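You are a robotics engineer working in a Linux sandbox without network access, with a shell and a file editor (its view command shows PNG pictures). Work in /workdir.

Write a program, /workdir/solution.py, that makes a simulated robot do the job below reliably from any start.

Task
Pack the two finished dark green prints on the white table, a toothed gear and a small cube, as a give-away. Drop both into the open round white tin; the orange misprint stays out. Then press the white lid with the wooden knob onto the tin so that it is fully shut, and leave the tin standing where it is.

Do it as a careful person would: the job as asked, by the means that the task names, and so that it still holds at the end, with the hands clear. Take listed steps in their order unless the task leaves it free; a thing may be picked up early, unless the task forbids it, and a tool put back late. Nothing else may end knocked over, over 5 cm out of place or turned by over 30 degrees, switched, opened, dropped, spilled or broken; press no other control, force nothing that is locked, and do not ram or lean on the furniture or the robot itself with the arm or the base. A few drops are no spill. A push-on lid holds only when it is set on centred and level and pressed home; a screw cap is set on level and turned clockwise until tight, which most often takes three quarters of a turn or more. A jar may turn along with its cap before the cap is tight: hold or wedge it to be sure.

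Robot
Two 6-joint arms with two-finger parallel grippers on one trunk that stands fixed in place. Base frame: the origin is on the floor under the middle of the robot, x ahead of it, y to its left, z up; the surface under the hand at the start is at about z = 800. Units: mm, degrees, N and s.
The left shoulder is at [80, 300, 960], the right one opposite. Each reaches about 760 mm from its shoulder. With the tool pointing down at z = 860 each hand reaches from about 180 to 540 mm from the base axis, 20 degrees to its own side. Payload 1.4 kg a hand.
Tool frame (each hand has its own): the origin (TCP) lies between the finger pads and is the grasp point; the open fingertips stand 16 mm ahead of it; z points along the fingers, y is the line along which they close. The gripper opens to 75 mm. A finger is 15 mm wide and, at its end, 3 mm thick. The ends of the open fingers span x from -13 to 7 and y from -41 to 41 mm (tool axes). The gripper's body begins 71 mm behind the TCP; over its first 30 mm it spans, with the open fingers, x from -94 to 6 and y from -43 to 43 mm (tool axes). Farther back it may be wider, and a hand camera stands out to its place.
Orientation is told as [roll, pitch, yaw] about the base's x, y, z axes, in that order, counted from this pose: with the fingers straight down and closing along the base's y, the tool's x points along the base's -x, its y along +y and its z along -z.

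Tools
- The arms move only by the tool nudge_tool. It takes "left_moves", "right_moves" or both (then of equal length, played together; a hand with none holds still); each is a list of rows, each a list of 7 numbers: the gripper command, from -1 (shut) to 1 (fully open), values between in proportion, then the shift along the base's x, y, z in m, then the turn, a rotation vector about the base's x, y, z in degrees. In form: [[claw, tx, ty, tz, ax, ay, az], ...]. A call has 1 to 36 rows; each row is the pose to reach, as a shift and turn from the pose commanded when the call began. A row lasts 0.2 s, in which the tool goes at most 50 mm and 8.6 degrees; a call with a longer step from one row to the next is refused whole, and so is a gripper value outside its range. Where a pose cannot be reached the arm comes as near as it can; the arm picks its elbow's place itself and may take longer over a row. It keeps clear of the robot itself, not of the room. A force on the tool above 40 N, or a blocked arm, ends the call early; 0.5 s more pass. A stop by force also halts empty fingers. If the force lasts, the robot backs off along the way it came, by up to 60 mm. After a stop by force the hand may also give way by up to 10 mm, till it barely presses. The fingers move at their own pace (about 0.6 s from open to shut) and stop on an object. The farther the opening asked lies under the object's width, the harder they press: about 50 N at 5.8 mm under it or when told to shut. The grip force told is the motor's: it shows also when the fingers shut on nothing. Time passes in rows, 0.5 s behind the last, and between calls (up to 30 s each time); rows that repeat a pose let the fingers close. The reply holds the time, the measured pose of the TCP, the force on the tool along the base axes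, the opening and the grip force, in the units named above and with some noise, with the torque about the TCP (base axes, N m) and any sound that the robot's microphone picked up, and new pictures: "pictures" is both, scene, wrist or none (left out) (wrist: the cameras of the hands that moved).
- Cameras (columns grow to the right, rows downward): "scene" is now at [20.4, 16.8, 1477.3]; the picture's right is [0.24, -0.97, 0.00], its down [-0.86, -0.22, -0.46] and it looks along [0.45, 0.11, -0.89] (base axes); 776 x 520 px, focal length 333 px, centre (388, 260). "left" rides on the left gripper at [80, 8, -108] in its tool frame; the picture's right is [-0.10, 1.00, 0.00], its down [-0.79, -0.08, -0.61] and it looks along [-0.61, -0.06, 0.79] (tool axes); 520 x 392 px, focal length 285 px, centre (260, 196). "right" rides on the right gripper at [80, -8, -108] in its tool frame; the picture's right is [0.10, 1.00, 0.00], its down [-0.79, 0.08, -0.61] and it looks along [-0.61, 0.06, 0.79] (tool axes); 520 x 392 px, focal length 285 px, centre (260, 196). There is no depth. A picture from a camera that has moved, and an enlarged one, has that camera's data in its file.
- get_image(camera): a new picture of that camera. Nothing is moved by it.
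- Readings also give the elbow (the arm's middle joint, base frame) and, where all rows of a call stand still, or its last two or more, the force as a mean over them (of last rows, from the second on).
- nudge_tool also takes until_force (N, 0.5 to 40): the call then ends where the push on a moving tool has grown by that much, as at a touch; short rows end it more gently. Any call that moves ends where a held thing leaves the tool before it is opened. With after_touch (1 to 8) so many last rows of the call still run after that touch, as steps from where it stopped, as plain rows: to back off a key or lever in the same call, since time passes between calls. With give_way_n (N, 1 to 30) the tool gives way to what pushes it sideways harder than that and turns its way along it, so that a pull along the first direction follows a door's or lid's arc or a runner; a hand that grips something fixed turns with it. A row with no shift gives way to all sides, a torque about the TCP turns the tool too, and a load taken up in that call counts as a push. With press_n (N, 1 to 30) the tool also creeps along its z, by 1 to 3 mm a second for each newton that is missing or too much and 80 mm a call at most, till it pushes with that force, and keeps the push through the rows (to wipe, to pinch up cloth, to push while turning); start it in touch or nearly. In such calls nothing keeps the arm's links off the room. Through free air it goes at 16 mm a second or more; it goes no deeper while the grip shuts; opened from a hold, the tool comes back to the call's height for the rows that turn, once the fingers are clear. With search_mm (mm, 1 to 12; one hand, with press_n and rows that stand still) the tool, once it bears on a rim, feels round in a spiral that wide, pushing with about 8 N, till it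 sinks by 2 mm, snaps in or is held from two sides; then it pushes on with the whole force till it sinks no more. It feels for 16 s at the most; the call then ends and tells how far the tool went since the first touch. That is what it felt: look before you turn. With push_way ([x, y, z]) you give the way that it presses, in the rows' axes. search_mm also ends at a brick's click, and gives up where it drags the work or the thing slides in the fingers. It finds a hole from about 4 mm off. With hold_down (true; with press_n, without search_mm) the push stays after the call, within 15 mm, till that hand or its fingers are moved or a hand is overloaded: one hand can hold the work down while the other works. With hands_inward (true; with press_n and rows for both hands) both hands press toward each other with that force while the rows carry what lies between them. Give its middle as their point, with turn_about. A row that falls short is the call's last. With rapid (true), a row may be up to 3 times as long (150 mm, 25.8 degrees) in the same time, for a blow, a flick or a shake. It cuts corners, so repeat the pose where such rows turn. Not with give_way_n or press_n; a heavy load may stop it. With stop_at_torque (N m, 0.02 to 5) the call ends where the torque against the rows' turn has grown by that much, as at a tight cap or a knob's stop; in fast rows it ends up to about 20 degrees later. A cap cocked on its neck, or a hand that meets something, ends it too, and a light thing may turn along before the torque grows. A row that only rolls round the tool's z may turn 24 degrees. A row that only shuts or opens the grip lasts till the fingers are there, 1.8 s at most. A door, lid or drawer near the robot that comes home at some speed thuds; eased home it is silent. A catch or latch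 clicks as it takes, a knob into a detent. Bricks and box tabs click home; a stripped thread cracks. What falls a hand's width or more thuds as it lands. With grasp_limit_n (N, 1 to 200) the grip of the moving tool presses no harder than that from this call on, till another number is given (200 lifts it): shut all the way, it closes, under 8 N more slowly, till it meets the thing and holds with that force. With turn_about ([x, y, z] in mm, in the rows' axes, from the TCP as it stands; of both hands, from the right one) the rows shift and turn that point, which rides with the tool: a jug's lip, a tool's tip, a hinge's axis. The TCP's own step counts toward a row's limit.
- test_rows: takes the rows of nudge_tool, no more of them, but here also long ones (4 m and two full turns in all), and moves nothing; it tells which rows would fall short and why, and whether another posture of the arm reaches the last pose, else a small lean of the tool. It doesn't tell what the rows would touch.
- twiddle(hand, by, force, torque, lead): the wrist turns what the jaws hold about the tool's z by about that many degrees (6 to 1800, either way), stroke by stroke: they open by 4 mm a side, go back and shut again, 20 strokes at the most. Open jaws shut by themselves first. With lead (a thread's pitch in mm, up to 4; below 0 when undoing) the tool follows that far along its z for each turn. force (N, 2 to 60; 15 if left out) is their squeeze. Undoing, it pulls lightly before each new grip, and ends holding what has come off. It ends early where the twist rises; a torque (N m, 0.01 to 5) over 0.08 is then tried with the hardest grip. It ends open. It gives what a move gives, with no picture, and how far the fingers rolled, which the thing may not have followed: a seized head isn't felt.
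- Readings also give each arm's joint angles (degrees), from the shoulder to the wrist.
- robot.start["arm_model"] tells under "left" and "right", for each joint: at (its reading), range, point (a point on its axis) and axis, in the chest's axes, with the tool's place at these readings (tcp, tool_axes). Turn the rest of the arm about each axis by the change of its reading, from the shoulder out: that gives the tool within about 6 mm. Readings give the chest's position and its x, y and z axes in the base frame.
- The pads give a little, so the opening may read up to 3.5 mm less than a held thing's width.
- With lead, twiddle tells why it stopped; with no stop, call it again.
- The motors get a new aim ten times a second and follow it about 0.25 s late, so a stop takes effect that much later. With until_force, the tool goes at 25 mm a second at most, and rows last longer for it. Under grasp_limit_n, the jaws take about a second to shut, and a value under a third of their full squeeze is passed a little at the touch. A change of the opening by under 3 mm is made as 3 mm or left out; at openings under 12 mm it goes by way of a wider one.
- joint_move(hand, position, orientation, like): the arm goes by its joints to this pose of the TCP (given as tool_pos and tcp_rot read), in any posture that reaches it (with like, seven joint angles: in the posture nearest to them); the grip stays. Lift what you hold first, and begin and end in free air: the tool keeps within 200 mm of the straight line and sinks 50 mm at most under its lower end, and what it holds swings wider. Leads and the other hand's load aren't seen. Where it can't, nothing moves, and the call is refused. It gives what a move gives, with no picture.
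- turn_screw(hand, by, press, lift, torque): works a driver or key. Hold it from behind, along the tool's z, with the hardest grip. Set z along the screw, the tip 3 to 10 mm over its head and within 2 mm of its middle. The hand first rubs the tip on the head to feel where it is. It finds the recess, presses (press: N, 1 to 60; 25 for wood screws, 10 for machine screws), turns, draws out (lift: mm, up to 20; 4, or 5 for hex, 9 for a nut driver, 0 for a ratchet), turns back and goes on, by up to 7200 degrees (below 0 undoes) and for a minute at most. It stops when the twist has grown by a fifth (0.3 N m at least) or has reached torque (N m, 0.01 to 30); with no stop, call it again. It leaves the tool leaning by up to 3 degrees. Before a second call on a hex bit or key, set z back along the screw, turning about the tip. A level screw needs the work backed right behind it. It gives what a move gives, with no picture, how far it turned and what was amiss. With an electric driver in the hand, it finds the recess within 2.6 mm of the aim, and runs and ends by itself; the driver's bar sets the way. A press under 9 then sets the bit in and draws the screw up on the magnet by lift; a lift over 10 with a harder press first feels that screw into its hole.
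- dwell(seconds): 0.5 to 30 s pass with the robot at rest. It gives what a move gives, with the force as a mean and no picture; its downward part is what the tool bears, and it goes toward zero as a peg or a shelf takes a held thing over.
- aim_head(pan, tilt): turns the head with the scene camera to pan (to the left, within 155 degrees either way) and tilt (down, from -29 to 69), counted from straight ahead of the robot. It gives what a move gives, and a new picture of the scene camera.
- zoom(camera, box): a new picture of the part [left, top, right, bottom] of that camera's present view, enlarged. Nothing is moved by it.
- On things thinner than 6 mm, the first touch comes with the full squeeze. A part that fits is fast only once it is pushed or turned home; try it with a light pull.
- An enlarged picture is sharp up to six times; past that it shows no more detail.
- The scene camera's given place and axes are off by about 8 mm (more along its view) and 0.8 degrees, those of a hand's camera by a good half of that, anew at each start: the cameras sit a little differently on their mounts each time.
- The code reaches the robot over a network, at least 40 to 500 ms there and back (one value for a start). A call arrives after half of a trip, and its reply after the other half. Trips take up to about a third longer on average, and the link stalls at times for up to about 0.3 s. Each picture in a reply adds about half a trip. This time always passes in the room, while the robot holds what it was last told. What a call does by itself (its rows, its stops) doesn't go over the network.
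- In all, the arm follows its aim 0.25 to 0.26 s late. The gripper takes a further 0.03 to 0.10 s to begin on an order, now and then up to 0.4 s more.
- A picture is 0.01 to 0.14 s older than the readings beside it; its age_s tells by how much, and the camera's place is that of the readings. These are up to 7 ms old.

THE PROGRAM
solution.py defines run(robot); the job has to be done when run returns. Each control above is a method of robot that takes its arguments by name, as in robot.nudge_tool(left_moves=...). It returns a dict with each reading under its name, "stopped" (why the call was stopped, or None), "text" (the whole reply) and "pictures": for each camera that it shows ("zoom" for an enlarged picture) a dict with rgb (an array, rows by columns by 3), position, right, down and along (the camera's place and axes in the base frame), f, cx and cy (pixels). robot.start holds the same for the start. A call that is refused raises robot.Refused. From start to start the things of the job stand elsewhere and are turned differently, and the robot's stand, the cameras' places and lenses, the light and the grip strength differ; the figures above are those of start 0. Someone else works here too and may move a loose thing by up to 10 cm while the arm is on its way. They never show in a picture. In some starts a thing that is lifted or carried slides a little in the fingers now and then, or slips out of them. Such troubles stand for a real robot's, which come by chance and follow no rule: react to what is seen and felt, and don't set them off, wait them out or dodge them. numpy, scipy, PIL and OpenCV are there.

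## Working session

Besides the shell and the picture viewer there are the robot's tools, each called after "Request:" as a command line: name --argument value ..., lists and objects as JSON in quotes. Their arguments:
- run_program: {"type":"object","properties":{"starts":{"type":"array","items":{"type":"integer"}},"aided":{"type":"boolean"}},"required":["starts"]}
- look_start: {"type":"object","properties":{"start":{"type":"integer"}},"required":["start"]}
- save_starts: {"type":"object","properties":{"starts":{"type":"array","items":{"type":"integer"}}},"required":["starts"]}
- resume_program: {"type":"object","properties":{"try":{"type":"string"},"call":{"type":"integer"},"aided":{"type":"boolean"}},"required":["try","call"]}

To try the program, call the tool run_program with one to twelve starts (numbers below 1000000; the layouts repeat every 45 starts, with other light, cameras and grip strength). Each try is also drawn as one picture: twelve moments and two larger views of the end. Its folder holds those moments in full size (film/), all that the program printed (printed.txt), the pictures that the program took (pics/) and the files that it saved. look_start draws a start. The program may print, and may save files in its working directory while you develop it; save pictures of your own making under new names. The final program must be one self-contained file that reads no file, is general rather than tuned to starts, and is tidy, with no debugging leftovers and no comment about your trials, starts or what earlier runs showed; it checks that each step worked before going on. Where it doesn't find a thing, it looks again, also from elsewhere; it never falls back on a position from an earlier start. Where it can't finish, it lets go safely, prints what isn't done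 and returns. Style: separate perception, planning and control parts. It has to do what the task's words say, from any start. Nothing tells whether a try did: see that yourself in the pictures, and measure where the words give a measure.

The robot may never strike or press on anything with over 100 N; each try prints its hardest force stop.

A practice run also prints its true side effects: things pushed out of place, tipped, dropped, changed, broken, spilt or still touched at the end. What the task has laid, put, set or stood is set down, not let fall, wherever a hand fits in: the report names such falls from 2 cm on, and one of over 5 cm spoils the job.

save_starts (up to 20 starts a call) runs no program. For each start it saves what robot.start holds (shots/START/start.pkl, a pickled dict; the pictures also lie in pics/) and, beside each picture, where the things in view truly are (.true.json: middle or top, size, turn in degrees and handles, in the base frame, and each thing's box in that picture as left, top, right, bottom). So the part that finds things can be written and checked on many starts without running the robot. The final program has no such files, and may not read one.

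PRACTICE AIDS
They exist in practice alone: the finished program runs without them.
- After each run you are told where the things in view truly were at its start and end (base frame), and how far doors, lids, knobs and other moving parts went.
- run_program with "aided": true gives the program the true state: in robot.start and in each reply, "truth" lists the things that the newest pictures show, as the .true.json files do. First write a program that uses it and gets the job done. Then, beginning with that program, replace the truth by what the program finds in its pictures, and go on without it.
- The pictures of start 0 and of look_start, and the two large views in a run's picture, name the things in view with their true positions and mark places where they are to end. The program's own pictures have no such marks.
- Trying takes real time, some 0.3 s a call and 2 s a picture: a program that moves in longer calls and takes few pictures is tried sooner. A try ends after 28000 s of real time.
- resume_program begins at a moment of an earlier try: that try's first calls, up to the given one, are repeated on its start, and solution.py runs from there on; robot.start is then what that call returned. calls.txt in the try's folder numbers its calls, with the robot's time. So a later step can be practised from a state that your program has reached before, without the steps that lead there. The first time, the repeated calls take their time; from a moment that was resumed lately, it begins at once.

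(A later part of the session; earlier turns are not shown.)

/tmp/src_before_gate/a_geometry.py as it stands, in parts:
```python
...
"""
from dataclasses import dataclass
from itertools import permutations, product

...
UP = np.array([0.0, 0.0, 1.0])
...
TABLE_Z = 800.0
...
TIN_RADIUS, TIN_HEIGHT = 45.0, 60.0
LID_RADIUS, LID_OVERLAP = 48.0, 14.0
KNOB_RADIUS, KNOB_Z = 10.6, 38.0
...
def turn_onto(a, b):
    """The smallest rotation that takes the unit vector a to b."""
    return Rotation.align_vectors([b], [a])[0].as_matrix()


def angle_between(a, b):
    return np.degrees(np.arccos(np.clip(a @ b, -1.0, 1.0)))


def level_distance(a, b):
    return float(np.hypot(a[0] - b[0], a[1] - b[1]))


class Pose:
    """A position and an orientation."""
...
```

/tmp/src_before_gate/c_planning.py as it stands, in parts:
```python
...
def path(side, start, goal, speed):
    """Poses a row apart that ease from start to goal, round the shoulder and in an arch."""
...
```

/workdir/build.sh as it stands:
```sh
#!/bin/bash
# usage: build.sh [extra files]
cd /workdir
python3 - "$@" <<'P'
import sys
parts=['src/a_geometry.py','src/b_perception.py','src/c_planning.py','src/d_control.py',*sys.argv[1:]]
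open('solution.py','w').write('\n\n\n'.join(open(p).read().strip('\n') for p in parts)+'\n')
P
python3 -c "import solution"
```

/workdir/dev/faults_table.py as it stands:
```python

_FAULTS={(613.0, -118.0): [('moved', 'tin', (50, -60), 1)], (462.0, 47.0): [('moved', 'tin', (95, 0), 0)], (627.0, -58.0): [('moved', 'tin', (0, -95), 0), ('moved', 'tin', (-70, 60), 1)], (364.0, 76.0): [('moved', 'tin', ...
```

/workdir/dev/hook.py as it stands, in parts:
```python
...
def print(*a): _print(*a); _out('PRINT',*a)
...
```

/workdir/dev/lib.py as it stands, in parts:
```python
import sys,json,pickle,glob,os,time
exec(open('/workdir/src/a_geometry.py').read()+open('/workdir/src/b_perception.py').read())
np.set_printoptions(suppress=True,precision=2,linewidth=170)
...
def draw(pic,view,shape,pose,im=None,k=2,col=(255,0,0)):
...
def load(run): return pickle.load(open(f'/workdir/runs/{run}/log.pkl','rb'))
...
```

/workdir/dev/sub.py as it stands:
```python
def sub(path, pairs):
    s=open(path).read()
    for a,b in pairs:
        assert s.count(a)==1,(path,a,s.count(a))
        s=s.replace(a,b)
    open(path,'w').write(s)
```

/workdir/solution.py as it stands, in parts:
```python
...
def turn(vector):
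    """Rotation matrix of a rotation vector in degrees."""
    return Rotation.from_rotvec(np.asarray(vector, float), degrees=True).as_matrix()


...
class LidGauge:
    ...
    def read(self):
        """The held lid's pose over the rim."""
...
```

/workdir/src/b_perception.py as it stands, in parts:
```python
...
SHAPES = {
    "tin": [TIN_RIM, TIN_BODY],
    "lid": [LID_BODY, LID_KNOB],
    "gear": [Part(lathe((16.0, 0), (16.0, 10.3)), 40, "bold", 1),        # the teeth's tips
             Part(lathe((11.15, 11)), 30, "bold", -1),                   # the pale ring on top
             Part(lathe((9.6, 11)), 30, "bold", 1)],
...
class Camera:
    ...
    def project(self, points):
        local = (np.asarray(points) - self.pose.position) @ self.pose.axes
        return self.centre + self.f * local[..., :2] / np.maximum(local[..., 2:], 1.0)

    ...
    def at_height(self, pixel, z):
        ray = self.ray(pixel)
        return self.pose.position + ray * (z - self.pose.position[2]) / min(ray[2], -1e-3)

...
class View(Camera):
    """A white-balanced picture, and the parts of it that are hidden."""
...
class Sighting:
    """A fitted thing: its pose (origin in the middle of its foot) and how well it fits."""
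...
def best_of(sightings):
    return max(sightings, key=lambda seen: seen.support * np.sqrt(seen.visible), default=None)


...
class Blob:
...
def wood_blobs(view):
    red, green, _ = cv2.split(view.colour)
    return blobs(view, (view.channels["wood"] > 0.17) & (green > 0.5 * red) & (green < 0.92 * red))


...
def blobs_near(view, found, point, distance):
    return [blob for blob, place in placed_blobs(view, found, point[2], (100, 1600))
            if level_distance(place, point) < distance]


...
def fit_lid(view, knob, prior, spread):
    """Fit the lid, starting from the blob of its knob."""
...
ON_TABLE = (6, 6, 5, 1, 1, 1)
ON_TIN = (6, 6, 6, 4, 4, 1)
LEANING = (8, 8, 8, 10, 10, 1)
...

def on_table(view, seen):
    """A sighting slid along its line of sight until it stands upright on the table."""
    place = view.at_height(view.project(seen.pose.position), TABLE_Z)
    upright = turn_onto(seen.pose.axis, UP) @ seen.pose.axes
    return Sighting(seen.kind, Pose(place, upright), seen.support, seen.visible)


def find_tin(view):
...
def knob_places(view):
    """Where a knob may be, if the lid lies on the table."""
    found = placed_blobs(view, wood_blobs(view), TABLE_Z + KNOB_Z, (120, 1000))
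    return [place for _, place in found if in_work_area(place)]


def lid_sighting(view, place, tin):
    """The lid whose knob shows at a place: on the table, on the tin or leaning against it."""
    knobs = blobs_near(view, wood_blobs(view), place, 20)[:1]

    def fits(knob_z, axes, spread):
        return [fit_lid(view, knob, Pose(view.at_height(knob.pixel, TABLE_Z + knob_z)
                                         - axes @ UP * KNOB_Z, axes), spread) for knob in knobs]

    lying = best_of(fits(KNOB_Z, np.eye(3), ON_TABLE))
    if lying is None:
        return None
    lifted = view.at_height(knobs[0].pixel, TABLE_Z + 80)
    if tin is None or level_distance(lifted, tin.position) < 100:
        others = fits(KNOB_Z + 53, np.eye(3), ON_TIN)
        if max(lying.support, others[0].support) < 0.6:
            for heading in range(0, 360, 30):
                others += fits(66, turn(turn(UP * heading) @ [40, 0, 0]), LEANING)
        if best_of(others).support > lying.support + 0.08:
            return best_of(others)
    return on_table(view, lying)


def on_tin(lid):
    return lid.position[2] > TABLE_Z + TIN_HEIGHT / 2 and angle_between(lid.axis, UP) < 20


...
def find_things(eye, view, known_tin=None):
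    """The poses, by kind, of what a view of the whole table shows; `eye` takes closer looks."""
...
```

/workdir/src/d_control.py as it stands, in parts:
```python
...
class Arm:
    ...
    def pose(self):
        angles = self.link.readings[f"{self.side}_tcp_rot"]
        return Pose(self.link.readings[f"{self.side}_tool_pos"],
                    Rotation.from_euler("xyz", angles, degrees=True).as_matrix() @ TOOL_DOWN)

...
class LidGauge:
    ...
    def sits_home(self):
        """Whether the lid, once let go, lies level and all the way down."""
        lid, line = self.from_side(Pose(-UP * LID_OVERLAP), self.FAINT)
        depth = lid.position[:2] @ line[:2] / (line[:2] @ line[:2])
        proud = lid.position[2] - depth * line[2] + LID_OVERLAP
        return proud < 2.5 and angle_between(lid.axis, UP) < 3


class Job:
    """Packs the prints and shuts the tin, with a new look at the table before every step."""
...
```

View /workdir/pics/showfit.png

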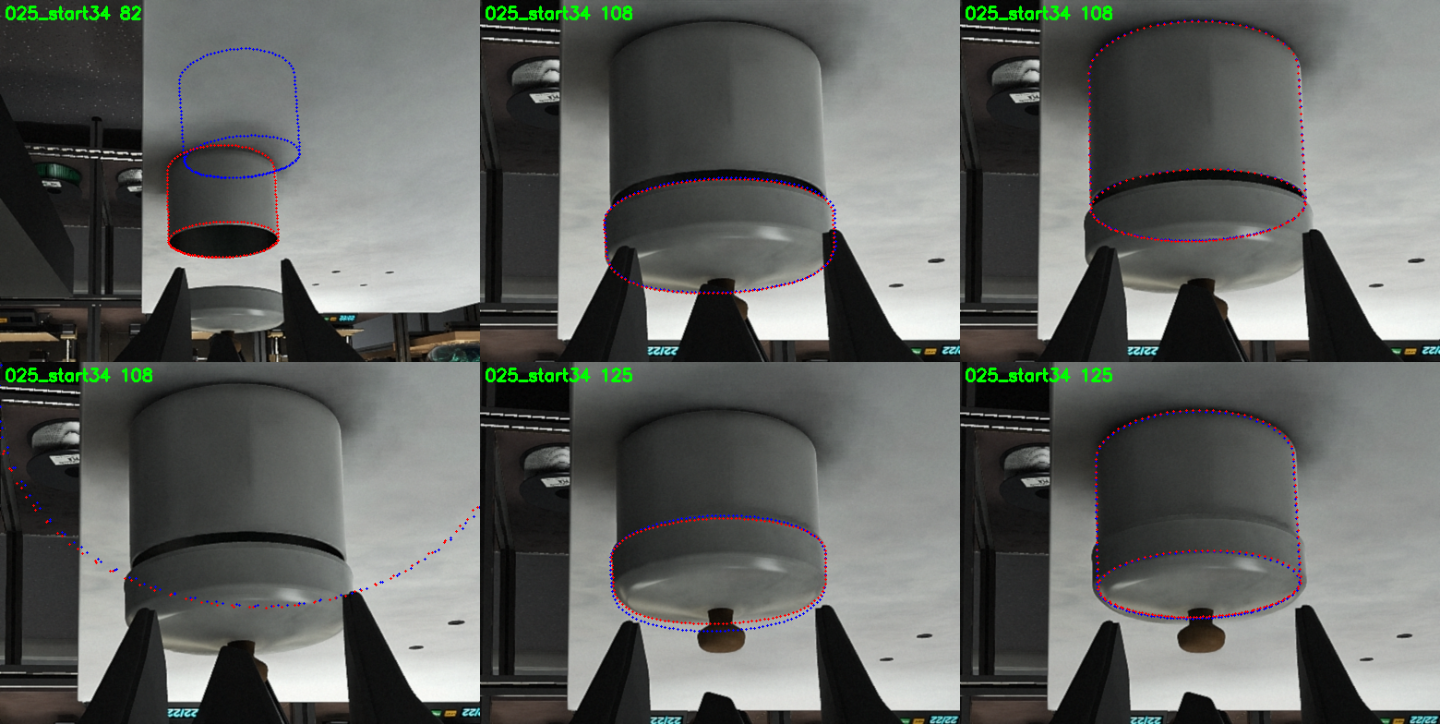

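```bash
cd /workdir && grep -h -B1 '^HOME' runs/01[89]*/out.txt runs/02*/out.txt | grep side | sed 's/.*t\[//;s/\]//' | awk '{printf "%.1f\n", sqrt($1*$1+$2*$2)}' | sort -n | tail -8 | tr '\n' ' '; echo; python3 - <<'EOF'
import sys; sys.path.insert(0,'dev')
from sub import sub
sub('src/d_control.py',[("angle_between(lid.axis, UP) < 3\n\n\nclass Job","angle_between(lid.axis, UP) < 5\n\n\nclass Job")])
sub('src/b_perception.py',[
('''    lifted = view.at_height(knobs[0].pixel, TABLE_Z + 80)
''','''    lying = on_table(view, lying)
    lifted = view.at_height(knobs[0].pixel, TABLE_Z + 80)
'''),
('''        if best_of(others).support > lying.support + 0.08:
            return best_of(others)
    return on_table(view, lying)
''','''        overlapping = tin is not None and level_distance(lying.pose.position, tin.position) < 70
        if overlapping or best_of(others).support > lying.support + 0.08:
            return best_of(others)
    return lying
''')])
EOF
awk 'length>100' src/*.py; cat > dev/t_resurvey.py <<'EOF'
import sys; sys.path.insert(0,'dev')
from lib import *
from multiprocessing import Pool
cv2.setNumThreads(1)
def work(d):
    L=[e for e in pickle.load(open(d+'/log.pkl','rb')) if e['type']=='call']; out=[]
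    def V(e):
        p=dict(e['reply']['pictures']['zoom']); p['rgb']=cv2.imdecode(p['rgb'],1); return View(p)
    for i,e in enumerate(L):
        if e['control']=='zoom' and e['stack'][:3]==['zoom','look','survey'] and 'lid' in e['truth']:
            near=[]
            for f in L[i+1:i+9]:
                if f['control']!='zoom' or f['args']['camera']!='scene' or f['stack'][2]=='survey': break
                near.append(V(f))
            class Eye:
                def look(s,p,r): return min(near or [V(e)],key=lambda v:np.linalg.norm((v.project(p)-v.size/2)))
            T=e['truth']; th=find_things(Eye(),V(e))
            t=T['lid']
            if 'lid' in th and (t['centre'][2]>830 or th['lid'].position[2]>801):
                out.append((d[5:],i+1,t['centre'],t.get('tilt'),th['lid'].position,round(angle_between(th['lid'].axis,UP)),'tin' in th and th['tin'].position[:2]-T['gift tin']['centre'][:2]))
                if d.endswith('025_start34'): break
    return out
if __name__=='__main__':
    for R in Pool().map(work,sorted(glob.glob('runs/01[89]*')+glob.glob('runs/02*')),1):
        for r in R: print(*r)
EOF
export OMP_NUM_THREADS=1 OPENBLAS_NUM_THREADS=1; time python3 dev/t_resurvey.py
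```

```text
1.6 1.7 2.0 2.3 2.5 2.7 2.8 3.0 
021_start3045 105 [418.0, 153.0, 868.0] 0 [420.4  175.31 857.34] 1 [ 9.7  27.23]
real	1m2.851s
user	1m59.810s
sys	0m3.747s
```

```bash
cd /workdir && cat > dev/v_shut.py <<'EOF'
import sys; sys.path.insert(0,'dev')
from lib import *
L=[e for e in pickle.load(open('runs/025_start34/log.pkl','rb')) if e['type']=='call']
def P(e):
    p=dict(e['reply']['pictures']['zoom']); p['rgb']=cv2.imdecode(p['rgb'],1); return p
for i in range(127,131): print(i+1,L[i]['control'],L[i]['stack'],L[i]['truth'].get('lid',{}).get('centre'))
v=View(P(L[128])); p=P(L[129]); c=View(p)
tin=find_tin(v); print(tin and (tin.pose.position,tin.support))
place=knob_places(v); print(place)
knob=blobs_near(c,wood_blobs(c),place[0],20)[0]
ims=[]
for kz,sp in ((KNOB_Z,ON_TABLE),(KNOB_Z+53,ON_TIN),(KNOB_Z+46,ON_TIN)):
    s=fit_lid(c,knob,Pose(c.at_height(knob.pixel,TABLE_Z+kz)-UP*KNOB_Z),sp); print(s.pose.position,s.support,angle_between(s.pose.axis,UP))
    ims.append(draw(p,c,SHAPES['lid'],s.pose,k=1))
s=lid_sighting(c,place[0],tin and tin.pose); print(s.pose.position,s.support)
cv2.imwrite('pics/shut.png',cv2.cvtColor(np.vstack([np.hstack(ims[:2]),np.hstack([ims[2],draw(p,c,SHAPES['tin'],tin.pose,k=1)])]),cv2.COLOR_RGB2BGR))
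EOF
python3 dev/v_shut.py
```

```text
128 nudge_tool ['_fc', 'play', 'move', '_m', 'park', 'park'] [314.0, -191.0, 868.0]
129 zoom ['_fc', 'zoom', 'look', 'survey', 'g', '_fs'] [314.0, -191.0, 868.0]
130 zoom ['_fc', 'zoom', 'look', 'find_things', 'find_things', 'survey'] [314.0, -191.0, 868.0]
131 zoom ['_fc', 'zoom', 'look', 'survey', 'g', '_fs'] [314.0, -191.0, 868.0]
(array([ 319.03, -175.14,  800.  ]), 0.6243389566763178)
[array([ 337.58, -187.49,  838.  ])]
[ 325.31 -179.53  826.93] 0.6026176380330768 0.38176126098499424
[ 324.85 -179.22  827.96] 0.6094637780118429 0.37022055428784845
[ 324.91 -179.25  827.84] 0.6081099151708271 0.37513984957455665
[ 324.85 -179.22  827.96] 0.6094637780118429
```

View /workdir/pics/shut.png

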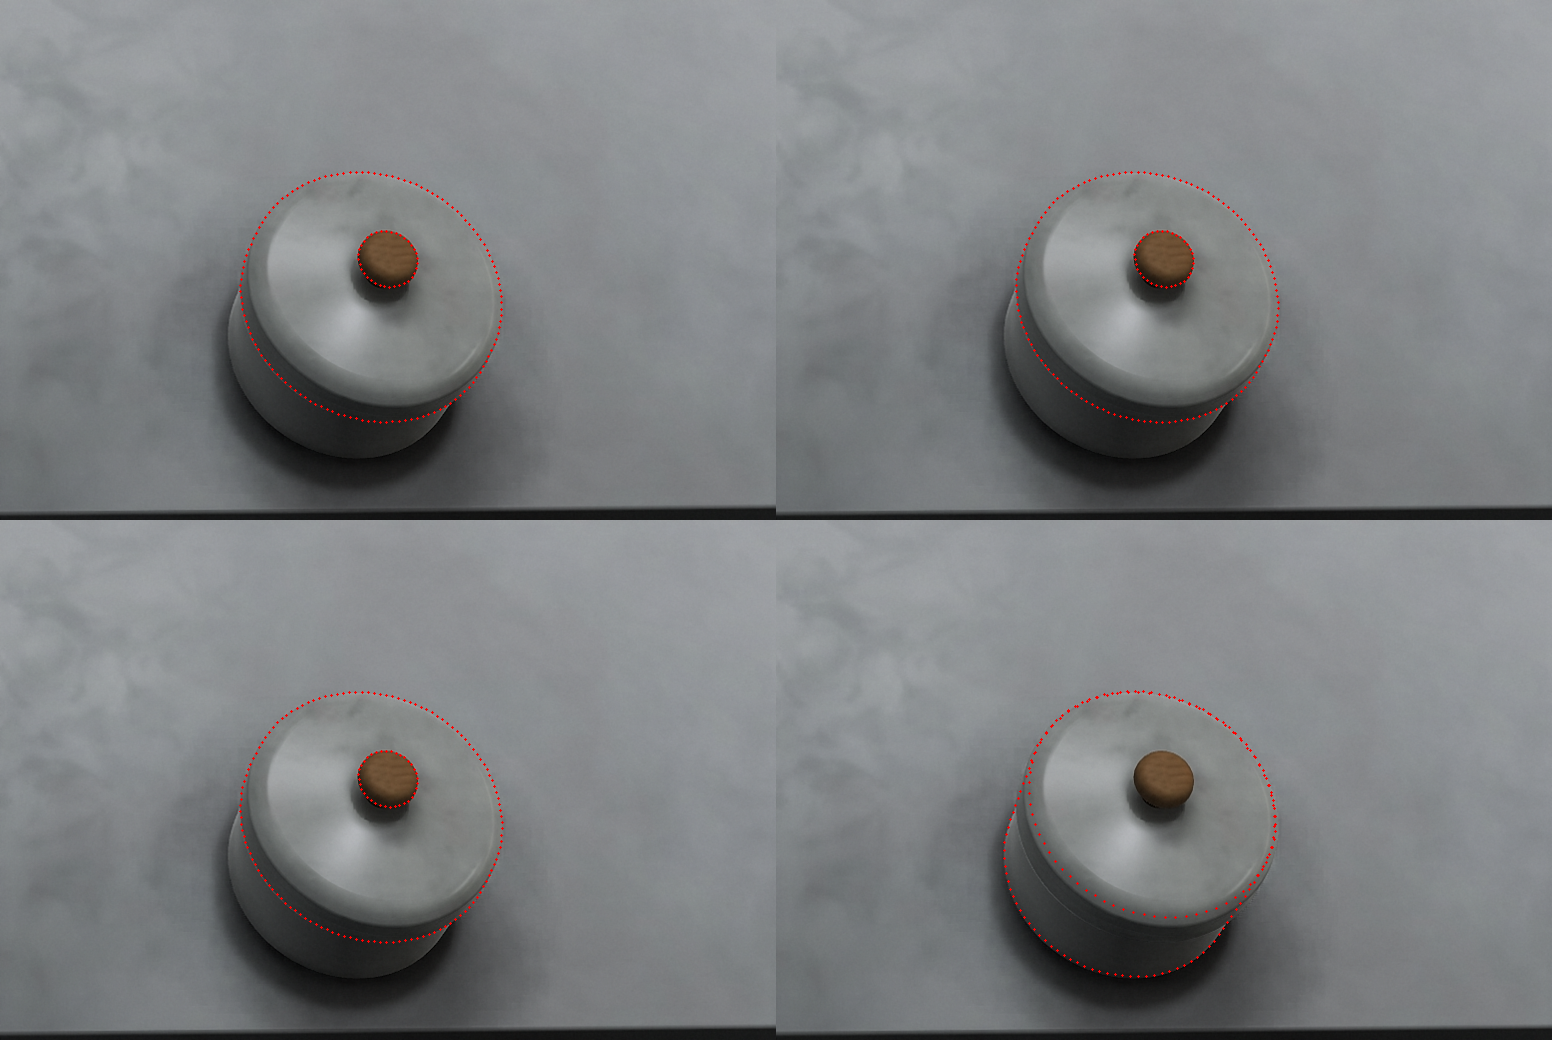

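```bash
cd /workdir && python3 - <<'EOF'
import sys; sys.path.insert(0,'dev')
from sub import sub
sub('src/b_perception.py',[
('''def on_table(view, seen):
    """A sighting slid along its line of sight until it stands upright on the table."""
    place = view.at_height(view.project(seen.pose.position), TABLE_Z)
    upright = turn_onto(seen.pose.axis, UP) @ seen.pose.axes
    return Sighting(seen.kind, Pose(place, upright), seen.support, seen.visible)
''','''def slid_to(view, seen, z):
    """A sighting slid along its line of sight to a height, which is surer than its distance."""
    place = view.at_height(view.project(seen.pose.position), z)
    return replace(seen, pose=Pose(place, seen.pose.axes))


def on_table(view, seen):
    """A sighting made to stand upright on the table."""
    upright = Pose(seen.pose.position, turn_onto(seen.pose.axis, UP) @ seen.pose.axes)
    return slid_to(view, replace(seen, pose=upright), TABLE_Z)
'''),
('''        others = fits(KNOB_Z + 53, np.eye(3), ON_TIN)
''','''        perch = TIN_HEIGHT - LID_OVERLAP / 2
        others = [slid_to(view, fits(KNOB_Z + perch, np.eye(3), ON_TIN)[0], TABLE_Z + perch)]
''')])
sub('src/a_geometry.py',[("import dataclass\n","import dataclass, replace\n")])
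EOF
awk 'length>100' src/*.py; sed -i "s/e\['stack'\]\[:3\]==\['zoom','look','survey'\]/[x for x in e['stack'] if x!='_fc'][:3]==['zoom','look','survey']/; s/f\['stack'\]\[2\]=='survey'/[x for x in f['stack'] if x!='_fc'][2]=='survey'/; s/runs\/01\[89\]/runs\/01[5-9]/" dev/t_resurvey.py; export OMP_NUM_THREADS=1 OPENBLAS_NUM_THREADS=1; time python3 dev/t_resurvey.py; sed -n '/^def lid_sighting/,/^def on_tin/p' src/b_perception.py
```

```text
016_start11 61 [387.0, 59.0, 869.0] 0 [391.05  68.84 853.  ] 1 [6.31 9.92]
016_start21 64 [400.0, 30.0, 852.0] 58 [393.35  43.46 848.21] 59 [ 8.39 -1.58]
016_start21 79 [400.0, 30.0, 852.0] 58 [393.3   43.5  848.49] 59 [ 8.27 -1.38]
016_start21 94 [400.0, 30.0, 852.0] 58 [393.16  43.39 848.71] 59 [ 8.41 -1.64]
016_start21 109 [400.0, 30.0, 852.0] 58 [393.67  43.43 847.72] 59 [ 8.27 -1.49]
016_start21 124 [400.0, 30.0, 852.0] 58 [392.93  43.43 849.03] 59 [ 8.38 -1.61]
016_start21 139 [400.0, 30.0, 852.0] 58 [393.17  43.39 848.62] 59 [ 8.4  -1.63]
016_start21 154 [400.0, 30.0, 852.0] 58 [392.84  43.31 849.18] 59 [ 8.3  -1.59]
016_start21 169 [400.0, 30.0, 852.0] 58 [393.32  43.34 848.33] 59 [ 8.41 -1.62]
016_start21 184 [400.0, 30.0, 852.0] 58 [393.19  43.44 848.79] 59 [ 8.36 -1.47]
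016_start21 199 [400.0, 30.0, 852.0] 58 [392.9   43.37 849.06] 59 [ 8.41 -1.64]
016_start21 214 [400.0, 30.0, 852.0] 58 [392.69  43.38 849.48] 59 [ 8.42 -1.53]
018_start17 87 [403.0, 96.0, 868.0] 0 [406.29 104.01 853.  ] 1 [6.67 9.7 ]
018_start21 67 [412.0, 41.0, 851.0] 54 [400.61  49.07 849.7 ] 54 [ 8.52 -1.55]
018_start21 75 [412.0, 41.0, 851.0] 54 [400.34  49.04 850.12] 54 [ 8.44 -1.5 ]
021_start3045 105 [418.0, 153.0, 868.0] 0 [423.08 176.52 853.  ] 1 [ 9.69 27.22]
022_start2 76 [475.0, 38.0, 869.0] 0 [473.34  42.66 853.  ] 1 [-0.46  5.28]
025_start34 129 [314.0, -191.0, 868.0] 0 [ 313.73 -172.41  853.  ] 0 [-8.03 21.68]
def lid_sighting(view, place, tin):
    """The lid whose knob shows at a place: on the table, on the tin or leaning against it."""
    knobs = blobs_near(view, wood_blobs(view), place, 20)[:1]

    def fits(knob_z, axes, spread):
        return [fit_lid(view, knob, Pose(view.at_height(knob.pixel, TABLE_Z + knob_z)
                                         - axes @ UP * KNOB_Z, axes), spread) for knob in knobs]

    lying = best_of(fits(KNOB_Z, np.eye(3), ON_TABLE))
    if lying is None:
        return None
    lying = on_table(view, lying)
    lifted = view.at_height(knobs[0].pixel, TABLE_Z + 80)
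    if tin is None or level_distance(lifted, tin.position) < 100:
        perch = TIN_HEIGHT - LID_OVERLAP / 2
        others = [slid_to(view, fits(KNOB_Z + perch, np.eye(3), ON_TIN)[0], TABLE_Z + perch)]
        if max(lying.support, others[0].support) < 0.6:
            for heading in range(0, 360, 30):
                others += fits(66, turn(turn(UP * heading) @ [40, 0, 0]), LEANING)
        overlapping = tin is not None and level_distance(lying.pose.position, tin.position) < 70
        if overlapping or best_of(others).support > lying.support + 0.08:
            return best_of(others)
    return lying


def on_tin(lid):
real	3m12.408s
user	6m10.573s
sys	0m6.487s
```

```bash
cd /workdir && python3 - <<'EOF'
s=open('src/b_perception.py').read()
a=s.index("def lid_sighting("); b=s.index("def on_tin(")
s=s[:a]+'''def lid_sighting(view, place, tin):
    """The lid whose knob shows at a place: on the table, on the tin or leaning against it."""
    knobs = blobs_near(view, wood_blobs(view), place, 20)
    if not knobs:
        return None

    def knob_at(height):
        return view.at_height(knobs[0].pixel, TABLE_Z + height)

    def fit_at(height, axes, spread):
        return fit_lid(view, knobs[0], Pose(knob_at(height) - axes @ UP * KNOB_Z, axes), spread)

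    lying = on_table(view, fit_at(KNOB_Z, np.eye(3), ON_TABLE))
    if tin and level_distance(knob_at(80), tin.position) > 100:
        return lying
    perch = TIN_HEIGHT - LID_OVERLAP / 2
    lifted = slid_to(view, fit_at(KNOB_Z + perch, np.eye(3), ON_TIN), TABLE_Z + perch)
    if max(lying.support, lifted.support) < 0.6:
        lifted = best_of([lifted] + [fit_at(66, turn(turn(UP * heading) @ [40, 0, 0]), LEANING)
                                     for heading in range(0, 360, 30)])
    overlapping = tin and level_distance(lying.pose.position, tin.position) < 70
    return lifted if overlapping or lifted.support > lying.support + 0.08 else lying


'''+s[b:]
open('src/b_perception.py','w').write(s)
EOF
awk 'length>100' src/*.py; export OMP_NUM_THREADS=1 OPENBLAS_NUM_THREADS=1; python3 dev/t_resurvey.py | awk '!seen[$1]++'
python3 dev/mkfaults.py "{34:[('nothome',)],2:[('nothome',)],21:[('slip','lid','centre_lid',0.5)],43:[('slip','cube','take',0.5)],26:[('slip','gear','hover_over_tin',0.5)],29:[('slip','lid','take',1.0)],5:[('blind','tin')],33:[('setdown','gear')]}" && ./build.sh dev/hook.py dev/faults_table.py dev/faults.py && python3 -c "import ast;ast.parse(open('solution.py').read())"
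```

```text
016_start11 61 [387.0, 59.0, 869.0] 0 [391.05  68.84 853.  ] 1 [6.31 9.92]
016_start21 64 [400.0, 30.0, 852.0] 58 [393.35  43.46 848.21] 59 [ 8.39 -1.58]
018_start17 87 [403.0, 96.0, 868.0] 0 [406.29 104.01 853.  ] 1 [6.67 9.7 ]
018_start21 67 [412.0, 41.0, 851.0] 54 [400.61  49.07 849.7 ] 54 [ 8.52 -1.55]
021_start3045 105 [418.0, 153.0, 868.0] 0 [423.08 176.52 853.  ] 1 [ 9.69 27.22]
022_start2 76 [475.0, 38.0, 869.0] 0 [473.34  42.66 853.  ] 1 [-0.46  5.28]
025_start34 129 [314.0, -191.0, 868.0] 0 [ 313.73 -172.41  853.  ] 0 [-8.03 21.68]
```

Request:
run_program --starts '[34,2,21,43,26,29,5,33,3074,3075,3076,3077]' --aided true

```text
start 34: the program ran to its end; ended at 184 s after 116 calls; force stops 0; side effects: none; picture: runs/026_start34/film.png
truly, at the start (base frame, mm): printed gear middle [444.0, 58.0, 805.0], turned -76.0 degrees; gift tin middle [314.0, -192.0, 830.0], turned 12.0 degrees; test block middle [497.0, 29.0, 810.0], turned -25.0 degrees; misprinted test block middle [361.0, 212.0, 807.0], turned 90.0 degrees; lid middle [440.0, -210.0, 822.0], turned 90.0 degrees
truly, at the end (base frame, mm): printed gear middle [316.0, -191.0, 809.0], turned -69.0 degrees; gift tin middle [310.0, -193.0, 830.0], turned 9.0 degrees; test block middle [313.0, -219.0, 815.0], turned -59.0 degrees; misprinted test block middle [361.0, 212.0, 807.0], turned 90.0 degrees; lid middle [310.0, -193.0, 868.0], turned 95.0 degrees
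Trying again: the lid is not fully shut.
Both prints are packed and the tin is shut.

start 2: the program ran to its end; ended at 183 s after 99 calls; force stops 0; side effects: none; picture: runs/026_start2/film.png
truly, at the start (base frame, mm): printed gear middle [359.0, 95.0, 805.0], turned -154.0 degrees; gift tin middle [475.0, 38.0, 830.0], turned 91.0 degrees; test block middle [501.0, 112.0, 810.0], turned -137.0 degrees; misprinted test block middle [422.0, 262.0, 807.0], turned 90.0 degrees; lid middle [490.0, -160.0, 822.0], turned 90.0 degrees
truly, at the end (base frame, mm): gift tin middle [475.0, 38.0, 830.0], turned 91.0 degrees; test block middle [457.0, 53.0, 819.0], turned -118.0 degrees; misprinted test block middle [422.0, 262.0, 807.0], turned 90.0 degrees; lid middle [475.0, 38.0, 868.0], turned 112.0 degrees
Trying again: the lid is not fully shut.
Both prints are packed and the tin is shut.

start 21: the program ran to its end; ended at 213 s after 123 calls; force stops 0; side effects: none; picture: runs/026_start21/film.png
truly, at the start (base frame, mm): printed gear middle [639.0, 277.0, 805.0], turned -70.0 degrees; gift tin middle [364.0, 76.0, 830.0], turned -50.0 degrees; test block middle [643.0, 165.0, 810.0], turned 25.0 degrees; misprinted test block middle [549.0, 325.0, 807.0], turned 90.0 degrees; lid middle [490.0, -160.0, 822.0], turned 90.0 degrees
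truly, at the end (base frame, mm): printed gear middle [364.0, 75.0, 809.0], turned -107.0 degrees; gift tin middle [363.0, 77.0, 830.0], turned -50.0 degrees; misprinted test block middle [549.0, 325.0, 807.0], turned 90.0 degrees; lid middle [363.0, 77.0, 868.0], turned 125.0 degrees
Trying again: the lid is not in the fingers.
Both prints are packed and the tin is shut.

start 43: the program ran to its end; ended at 234 s after 101 calls; force stops 0; side effects: none; picture: runs/026_start43/film.png
truly, at the start (base frame, mm): printed gear middle [402.0, 226.0, 805.0], turned -129.0 degrees; gift tin middle [615.0, 173.0, 830.0], turned 16.0 degrees; test block middle [571.0, 271.0, 810.0], turned -17.0 degrees; lid middle [490.0, -160.0, 822.0], turned 90.0 degrees; misprinted test block middle [549.0, 374.0, 807.0], turned 90.0 degrees
truly, at the end (base frame, mm): printed gear middle [637.0, 167.0, 809.0], turned -132.0 degrees; gift tin middle [615.0, 173.0, 830.0], turned 16.0 degrees; test block middle [630.0, 169.0, 825.0], turned -19.0 degrees; misprinted test block middle [549.0, 374.0, 807.0], turned 90.0 degrees; lid middle [615.0, 173.0, 868.0], turned 126.0 degrees
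Both prints are packed and the tin is shut.

start 26: the program ran to its end; ended at 230 s after 121 calls; force stops 0; side effects: none; picture: runs/026_start26/film.png
truly, at the start (base frame, mm): printed gear middle [457.0, 112.0, 805.0], turned -170.0 degrees; gift tin middle [472.0, -61.0, 830.0], turned -16.0 degrees; test block middle [485.0, 35.0, 810.0], turned -122.0 degrees; misprinted test block middle [484.0, 212.0, 807.0], turned 90.0 degrees; lid middle [590.0, -210.0, 822.0], turned 90.0 degrees
truly, at the end (base frame, mm): printed gear middle [480.0, -55.0, 809.0], turned 177.0 degrees; gift tin middle [472.0, -61.0, 830.0], turned -17.0 degrees; misprinted test block middle [484.0, 212.0, 807.0], turned 90.0 degrees; lid middle [472.0, -61.0, 868.0], turned 111.0 degrees
Trying again: the gear is not in the fingers.
Both prints are packed and the tin is shut.

start 29: the program ran to its end; ended at 184 s after 99 calls; force stops 0; side effects: none; picture: runs/026_start29/film.png
truly, at the start (base frame, mm): printed gear middle [453.0, 39.0, 805.0], turned -97.0 degrees; gift tin middle [447.0, -152.0, 830.0], turned -124.0 degrees; test block middle [513.0, 55.0, 810.0], turned 153.0 degrees; misprinted test block middle [485.0, 212.0, 807.0], turned 90.0 degrees; lid middle [590.0, -210.0, 822.0], turned 90.0 degrees
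truly, at the end (base frame, mm): gift tin middle [447.0, -152.0, 830.0], turned -124.0 degrees; test block middle [448.0, -153.0, 825.0], turned 113.0 degrees; lid middle [447.0, -152.0, 868.0], turned 103.0 degrees; misprinted test block middle [485.0, 212.0, 807.0], turned 90.0 degrees
Both prints are packed and the tin is shut.

start 5: the program ran to its end; ended at 237 s after 117 calls; force stops 0; side effects: none; picture: runs/026_start5/film.png
truly, at the start (base frame, mm): printed gear middle [314.0, 71.0, 805.0], turned 107.0 degrees; gift tin middle [431.0, 7.0, 830.0], turned 158.0 degrees; test block middle [514.0, 20.0, 810.0], turned 177.0 degrees; misprinted test block middle [499.0, 212.0, 807.0], turned 90.0 degrees; lid middle [440.0, -160.0, 822.0], turned 90.0 degrees
truly, at the end (base frame, mm): gift tin middle [431.0, 6.0, 830.0], turned 157.0 degrees; misprinted test block middle [499.0, 212.0, 807.0], turned 90.0 degrees; lid middle [431.0, 6.0, 868.0], turned 111.0 degrees
Both prints are packed and the tin is shut.

start 33: the program ran to its end; ended at 201 s after 121 calls; force stops 0; side effects: none; picture: runs/026_start33/film.png
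truly, at the start (base frame, mm): printed gear middle [351.0, 231.0, 805.0], turned -161.0 degrees; gift tin middle [460.0, 161.0, 830.0], turned -119.0 degrees; test block middle [549.0, 216.0, 810.0], turned 80.0 degrees; misprinted test block middle [499.0, 371.0, 807.0], turned 90.0 degrees; lid middle [440.0, -160.0, 822.0], turned 90.0 degrees
truly, at the end (base frame, mm): printed gear middle [464.0, 159.0, 809.0], turned -167.0 degrees; gift tin middle [460.0, 161.0, 830.0], turned -119.0 degrees; test block middle [472.0, 157.0, 825.0], turned 68.0 degrees; misprinted test block middle [499.0, 371.0, 807.0], turned 90.0 degrees; lid middle [460.0, 161.0, 868.0], turned 120.0 degrees
Both prints are packed and the tin is shut.

start 3074: the program ran to its end; ended at 196 s after 98 calls; force stops 0; side effects: none; picture: runs/026_start3074/film.png
truly, at the start (base frame, mm): printed gear middle [494.0, 85.0, 805.0], turned -47.0 degrees; gift tin middle [627.0, -58.0, 830.0], turned -102.0 degrees; test block middle [601.0, 165.0, 810.0], turned 29.0 degrees; lid middle [490.0, -160.0, 822.0], turned 90.0 degrees; misprinted test block middle [595.0, 262.0, 807.0], turned 90.0 degrees
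truly, at the end (base frame, mm): printed gear middle [647.0, -41.0, 809.0], turned -64.0 degrees; gift tin middle [630.0, -60.0, 830.0], turned -102.0 degrees; misprinted test block middle [595.0, 262.0, 807.0], turned 90.0 degrees
Both prints are packed and the tin is shut.

start 3075: the program ran to its end; ended at 182 s after 103 calls; force stops 0; side effects: none; picture: runs/026_start3075/film.png
truly, at the start (base frame, mm): printed gear middle [396.0, 197.0, 805.0], turned -71.0 degrees; gift tin middle [483.0, 97.0, 830.0], turned -121.0 degrees; test block middle [509.0, 246.0, 810.0], turned 84.0 degrees; misprinted test block middle [499.0, 326.0, 807.0], turned 90.0 degrees; lid middle [440.0, -160.0, 822.0], turned 90.0 degrees
truly, at the end (base frame, mm): printed gear middle [488.0, 91.0, 809.0], turned -79.0 degrees; gift tin middle [486.0, 96.0, 830.0], turned -122.0 degrees; test block middle [483.0, 95.0, 825.0], turned 59.0 degrees; misprinted test block middle [499.0, 326.0, 807.0], turned 90.0 degrees; lid middle [486.0, 96.0, 868.0], turned 115.0 degrees
Both prints are packed and the tin is shut.

start 3076: the program ran to its end; ended at 194 s after 98 calls; force stops 0; side effects: none; picture: runs/026_start3076/film.png
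truly, at the start (base frame, mm): printed gear middle [415.0, 241.0, 805.0], turned -148.0 degrees; gift tin middle [543.0, -39.0, 830.0], turned 8.0 degrees; test block middle [635.0, 32.0, 810.0], turned -128.0 degrees; misprinted test block middle [514.0, 262.0, 807.0], turned 90.0 degrees; lid middle [490.0, -160.0, 822.0], turned 90.0 degrees
truly, at the end (base frame, mm): printed gear middle [564.0, -53.0, 809.0], turned -173.0 degrees; gift tin middle [544.0, -39.0, 830.0], turned 8.0 degrees; test block middle [524.0, -27.0, 814.0], turned -122.0 degrees; misprinted test block middle [514.0, 262.0, 807.0], turned 90.0 degrees
Both prints are packed and the tin is shut.

start 3077: the program ran to its end; ended at 155 s after 92 calls; force stops 0; side effects: none; picture: runs/026_start3077/film.png
truly, at the start (base frame, mm): printed gear middle [572.0, 264.0, 805.0], turned -84.0 degrees; gift tin middle [402.0, 96.0, 830.0], turned 96.0 degrees; test block middle [484.0, 195.0, 810.0], turned 48.0 degrees; misprinted test block middle [499.0, 345.0, 807.0], turned 90.0 degrees; lid middle [440.0, -160.0, 822.0], turned 90.0 degrees
truly, at the end (base frame, mm): printed gear middle [403.0, 92.0, 809.0], turned -110.0 degrees; gift tin middle [403.0, 96.0, 830.0], turned 96.0 degrees; test block middle [404.0, 94.0, 825.0], turned 58.0 degrees; misprinted test block middle [499.0, 345.0, 807.0], turned 90.0 degrees; lid middle [403.0, 96.0, 868.0], turned 115.0 degrees
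Both prints are packed and the tin is shut.
```

```bash
cd /workdir && for d in runs/026*; do echo "$d $(grep -c . $d/out.txt) $(grep -h '^HOME' $d/out.txt | tail -1)"; grep -h "^FAULT \|!!\|NONE\|Traceback\|MOVED gift\|MOVED mis\|MOVED lid" $d/out.txt | grep -v "heard: snap'\] None" | cut -c1-150; done; ./build.sh && grep -n "truth\|open(\|pickle\|_out\|_FAULT" solution.py; python3 - <<'EOF'
import ast,re
src=open('/workdir/solution.py').read(); t=ast.parse(src)
names=set()
for n in ast.walk(t):
    if isinstance(n,(ast.FunctionDef,ast.ClassDef)): names.add(n.name)
for n in t.body:
    if isinstance(n,ast.Assign):
        for x in ast.walk(n.targets[0]):
            if isinstance(x,ast.Name): names.add(x.id)
    if isinstance(n,(ast.Import,ast.ImportFrom)):
        for a in n.names: names.add(a.asname or a.name)
print('used once only:',[n for n in names if len(re.findall(r'\b'+n+r'\b',src))<2])
print(len(src.splitlines()),'lines; longest',max(map(len,src.splitlines())))
EOF
md5sum solution.py
```

```text
runs/026_start2 126 HOME True true [  0.   0. -14.] tilt 0
FAULT ('nothome',)
runs/026_start21 161 HOME True true [  0.   0. -14.] tilt 0
FAULT ('slip', 'lid', 'centre_lid', 0.5)
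runs/026_start26 148 HOME True true [  0.   0. -14.] tilt 0
FAULT ('slip', 'gear', 'hover_over_tin', 0.5)
runs/026_start29 119 HOME True true [  0.   0. -14.] tilt 0
FAULT ('slip', 'lid', 'take', 1.0)
runs/026_start3074 124 HOME True true [  0.   0. -14.] tilt 0
runs/026_start3075 128 HOME True true [  0.   0. -14.] tilt 0
runs/026_start3076 123 HOME True true [  0.   0. -14.] tilt 0
runs/026_start3077 117 HOME True true [  0.   0. -14.] tilt 0
runs/026_start33 142 HOME True true [  0.   0. -14.] tilt 0
FAULT ('setdown', 'gear')
runs/026_start34 146 HOME True true [  0.   0. -14.] tilt 0
  MOVED gift tin [317.0, -194.0, 830.0] [311.0, -195.0, 830.0] tilt 0
FAULT ('nothome',)
runs/026_start43 138 HOME True true [  0.   0. -14.] tilt 0
FAULT ('slip', 'cube', 'take', 0.5)
runs/026_start5 127 HOME True true [  0.   0. -14.] tilt 0
FAULT ('blind', 'tin')
used once only: ['__matmul__']
1666 lines; longest 100
bbc40088d161365892f384a20fdf4017  solution.py
```

Request:
run_program --starts '[4063,4064,4053,4066,4093,4058,4052,4074,4076,4080,4084,4087]'

```text
start 4063: the program ran to its end; ended at 164 s after 95 calls; force stops 0; side effects: none; picture: runs/027_start4063/film.png
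truly, at the start (base frame, mm): printed gear middle [642.0, 140.0, 805.0], turned 150.0 degrees; gift tin middle [442.0, 49.0, 830.0], turned -63.0 degrees; test block middle [719.0, 63.0, 810.0], turned -7.0 degrees; misprinted test block middle [567.0, 212.0, 807.0], turned 90.0 degrees; lid middle [590.0, -210.0, 822.0], turned 90.0 degrees
truly, at the end (base frame, mm): gift tin middle [443.0, 48.0, 830.0], turned -63.0 degrees; test block middle [422.0, 61.0, 815.0], turned 55.0 degrees; misprinted test block middle [567.0, 212.0, 807.0], turned 90.0 degrees; lid middle [443.0, 48.0, 868.0], turned 121.0 degrees
Both prints are packed and the tin is shut.

start 4064: the program ran to its end; ended at 220 s after 108 calls; force stops 0; side effects: none; picture: runs/027_start4064/film.png
truly, at the start (base frame, mm): printed gear middle [494.0, 85.0, 805.0], turned -47.0 degrees; gift tin middle [627.0, -58.0, 830.0], turned -102.0 degrees; test block middle [601.0, 165.0, 810.0], turned 29.0 degrees; lid middle [490.0, -160.0, 822.0], turned 90.0 degrees; misprinted test block middle [595.0, 262.0, 807.0], turned 90.0 degrees
truly, at the end (base frame, mm): printed gear middle [646.0, -48.0, 809.0], turned -68.0 degrees; gift tin middle [632.0, -59.0, 830.0], turned -103.0 degrees; misprinted test block middle [595.0, 262.0, 807.0], turned 90.0 degrees
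Both prints are packed and the tin is shut.

start 4053: the program ran to its end; ended at 197 s after 99 calls; force stops 0; side effects: none; picture: runs/027_start4053/film.png
truly, at the start (base frame, mm): printed gear middle [500.0, 166.0, 805.0], turned 98.0 degrees; gift tin middle [613.0, -118.0, 830.0], turned 120.0 degrees; test block middle [631.0, 37.0, 810.0], turned -6.0 degrees; lid middle [490.0, -210.0, 822.0], turned 90.0 degrees; misprinted test block middle [549.0, 160.0, 807.0], turned 90.0 degrees
truly, at the end (base frame, mm): printed gear middle [627.0, -116.0, 809.0], turned 91.0 degrees; gift tin middle [612.0, -118.0, 830.0], turned 120.0 degrees; test block middle [614.0, -121.0, 825.0], turned 23.0 degrees; misprinted test block middle [549.0, 160.0, 807.0], turned 90.0 degrees; lid middle [612.0, -118.0, 868.0], turned 100.0 degrees
Both prints are packed and the tin is shut.

start 4066: the program ran to its end; ended at 188 s after 94 calls; force stops 0; side effects: none; picture: runs/027_start4066/film.png
truly, at the start (base frame, mm): printed gear middle [415.0, 241.0, 805.0], turned -148.0 degrees; gift tin middle [543.0, -39.0, 830.0], turned 8.0 degrees; test block middle [635.0, 32.0, 810.0], turned -128.0 degrees; misprinted test block middle [514.0, 262.0, 807.0], turned 90.0 degrees; lid middle [490.0, -160.0, 822.0], turned 90.0 degrees
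truly, at the end (base frame, mm): printed gear middle [561.0, -50.0, 809.0], turned 176.0 degrees; gift tin middle [544.0, -38.0, 830.0], turned 8.0 degrees; misprinted test block middle [514.0, 262.0, 807.0], turned 90.0 degrees
Both prints are packed and the tin is shut.

start 4093: the program ran to its end; ended at 169 s after 100 calls; force stops 0; side effects: none; picture: runs/027_start4093/film.png
truly, at the start (base frame, mm): printed gear middle [402.0, 226.0, 805.0], turned -129.0 degrees; gift tin middle [615.0, 173.0, 830.0], turned 16.0 degrees; test block middle [571.0, 271.0, 810.0], turned -17.0 degrees; lid middle [490.0, -160.0, 822.0], turned 90.0 degrees; misprinted test block middle [549.0, 374.0, 807.0], turned 90.0 degrees
truly, at the end (base frame, mm): printed gear middle [633.0, 171.0, 809.0], turned -121.0 degrees; gift tin middle [616.0, 173.0, 830.0], turned 16.0 degrees; test block middle [628.0, 167.0, 825.0], turned -14.0 degrees; misprinted test block middle [549.0, 374.0, 807.0], turned 90.0 degrees; lid middle [616.0, 173.0, 868.0], turned 124.0 degrees
Both prints are packed and the tin is shut.

start 4058: the program ran to its end; ended at 166 s after 93 calls; force stops 0; side effects: none; picture: runs/027_start4058/film.png
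truly, at the start (base frame, mm): printed gear middle [586.0, 73.0, 805.0], turned 153.0 degrees; gift tin middle [542.0, -20.0, 830.0], turned -73.0 degrees; test block middle [634.0, 224.0, 810.0], turned -59.0 degrees; misprinted test block middle [529.0, 262.0, 807.0], turned 90.0 degrees; lid middle [440.0, -160.0, 822.0], turned 90.0 degrees
truly, at the end (base frame, mm): printed gear middle [563.0, -36.0, 809.0], turned 146.0 degrees; gift tin middle [546.0, -22.0, 830.0], turned -73.0 degrees; test block middle [557.0, -31.0, 825.0], turned -121.0 degrees; misprinted test block middle [529.0, 262.0, 807.0], turned 90.0 degrees
Both prints are packed and the tin is shut.

start 4052: the program ran to its end; ended at 171 s after 96 calls; force stops 0; side effects: none; picture: runs/027_start4052/film.png
truly, at the start (base frame, mm): printed gear middle [359.0, 95.0, 805.0], turned -154.0 degrees; gift tin middle [475.0, 38.0, 830.0], turned 91.0 degrees; test block middle [501.0, 112.0, 810.0], turned -137.0 degrees; misprinted test block middle [422.0, 262.0, 807.0], turned 90.0 degrees; lid middle [490.0, -160.0, 822.0], turned 90.0 degrees
truly, at the end (base frame, mm): gift tin middle [476.0, 37.0, 830.0], turned 91.0 degrees; test block middle [492.0, 29.0, 825.0], turned -110.0 degrees; misprinted test block middle [422.0, 262.0, 807.0], turned 90.0 degrees; lid middle [476.0, 37.0, 868.0], turned 110.0 degrees
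Both prints are packed and the tin is shut.

start 4074: the program ran to its end; ended at 181 s after 103 calls; force stops 0; side effects: none; picture: runs/027_start4074/film.png
truly, at the start (base frame, mm): printed gear middle [522.0, 180.0, 805.0], turned 136.0 degrees; gift tin middle [384.0, 139.0, 830.0], turned 110.0 degrees; test block middle [465.0, 233.0, 810.0], turned 78.0 degrees; lid middle [440.0, -210.0, 822.0], turned 90.0 degrees; misprinted test block middle [499.0, 351.0, 807.0], turned 90.0 degrees
truly, at the end (base frame, mm): gift tin middle [385.0, 139.0, 830.0], turned 110.0 degrees; test block middle [383.0, 139.0, 825.0], turned 61.0 degrees; misprinted test block middle [499.0, 351.0, 807.0], turned 90.0 degrees; lid middle [385.0, 139.0, 868.0], turned 131.0 degrees
Both prints are packed and the tin is shut.

start 4076: the program ran to its end; ended at 176 s after 92 calls; force stops 0; side effects: none; picture: runs/027_start4076/film.png
truly, at the start (base frame, mm): printed gear middle [457.0, 112.0, 805.0], turned -170.0 degrees; gift tin middle [472.0, -61.0, 830.0], turned -16.0 degrees; test block middle [485.0, 35.0, 810.0], turned -122.0 degrees; misprinted test block middle [484.0, 212.0, 807.0], turned 90.0 degrees; lid middle [590.0, -210.0, 822.0], turned 90.0 degrees
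truly, at the end (base frame, mm): printed gear middle [483.0, -71.0, 809.0], turned 176.0 degrees; gift tin middle [473.0, -61.0, 830.0], turned -17.0 degrees; misprinted test block middle [484.0, 212.0, 807.0], turned 90.0 degrees; lid middle [473.0, -61.0, 868.0], turned 111.0 degrees
Both prints are packed and the tin is shut.

start 4080: the program ran to its end; ended at 181 s after 99 calls; force stops 0; side effects: none; picture: runs/027_start4080/film.png
truly, at the start (base frame, mm): printed gear middle [463.0, 291.0, 805.0], turned 118.0 degrees; gift tin middle [416.0, 153.0, 830.0], turned -21.0 degrees; test block middle [516.0, 214.0, 810.0], turned -55.0 degrees; lid middle [440.0, -160.0, 822.0], turned 90.0 degrees; misprinted test block middle [499.0, 372.0, 807.0], turned 90.0 degrees
truly, at the end (base frame, mm): printed gear middle [421.0, 150.0, 809.0], turned 91.0 degrees; gift tin middle [416.0, 153.0, 830.0], turned -21.0 degrees; test block middle [418.0, 152.0, 825.0], turned -25.0 degrees; misprinted test block middle [499.0, 372.0, 807.0], turned 90.0 degrees; lid middle [416.0, 153.0, 868.0], turned 116.0 degrees
Both prints are packed and the tin is shut.

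start 4084: the program ran to its end; ended at 177 s after 98 calls; force stops 0; side effects: none; picture: runs/027_start4084/film.png
truly, at the start (base frame, mm): printed gear middle [444.0, 58.0, 805.0], turned -76.0 degrees; gift tin middle [314.0, -192.0, 830.0], turned 12.0 degrees; test block middle [497.0, 29.0, 810.0], turned -25.0 degrees; misprinted test block middle [361.0, 212.0, 807.0], turned 90.0 degrees; lid middle [440.0, -210.0, 822.0], turned 90.0 degrees
truly, at the end (base frame, mm): printed gear middle [320.0, -191.0, 809.0], turned -65.0 degrees; gift tin middle [315.0, -193.0, 830.0], turned 12.0 degrees; test block middle [317.0, -193.0, 825.0], turned -65.0 degrees; misprinted test block middle [361.0, 212.0, 807.0], turned 90.0 degrees; lid middle [315.0, -193.0, 868.0], turned 99.0 degrees
Both prints are packed and the tin is shut.

start 4087: the program ran to its end; ended at 208 s after 94 calls; force stops 0; side effects: none; picture: runs/027_start4087/film.png
truly, at the start (base frame, mm): printed gear middle [481.0, 357.0, 805.0], turned 109.0 degrees; gift tin middle [453.0, 33.0, 830.0], turned -84.0 degrees; test block middle [632.0, 302.0, 810.0], turned -17.0 degrees; lid middle [490.0, -160.0, 822.0], turned 90.0 degrees; misprinted test block middle [549.0, 333.0, 807.0], turned 90.0 degrees
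truly, at the end (base frame, mm): gift tin middle [453.0, 31.0, 830.0], turned -84.0 degrees; test block middle [449.0, 32.0, 825.0], turned -49.0 degrees; misprinted test block middle [549.0, 333.0, 807.0], turned 90.0 degrees; lid middle [453.0, 31.0, 868.0], turned 112.0 degrees
Both prints are packed and the tin is shut.
```

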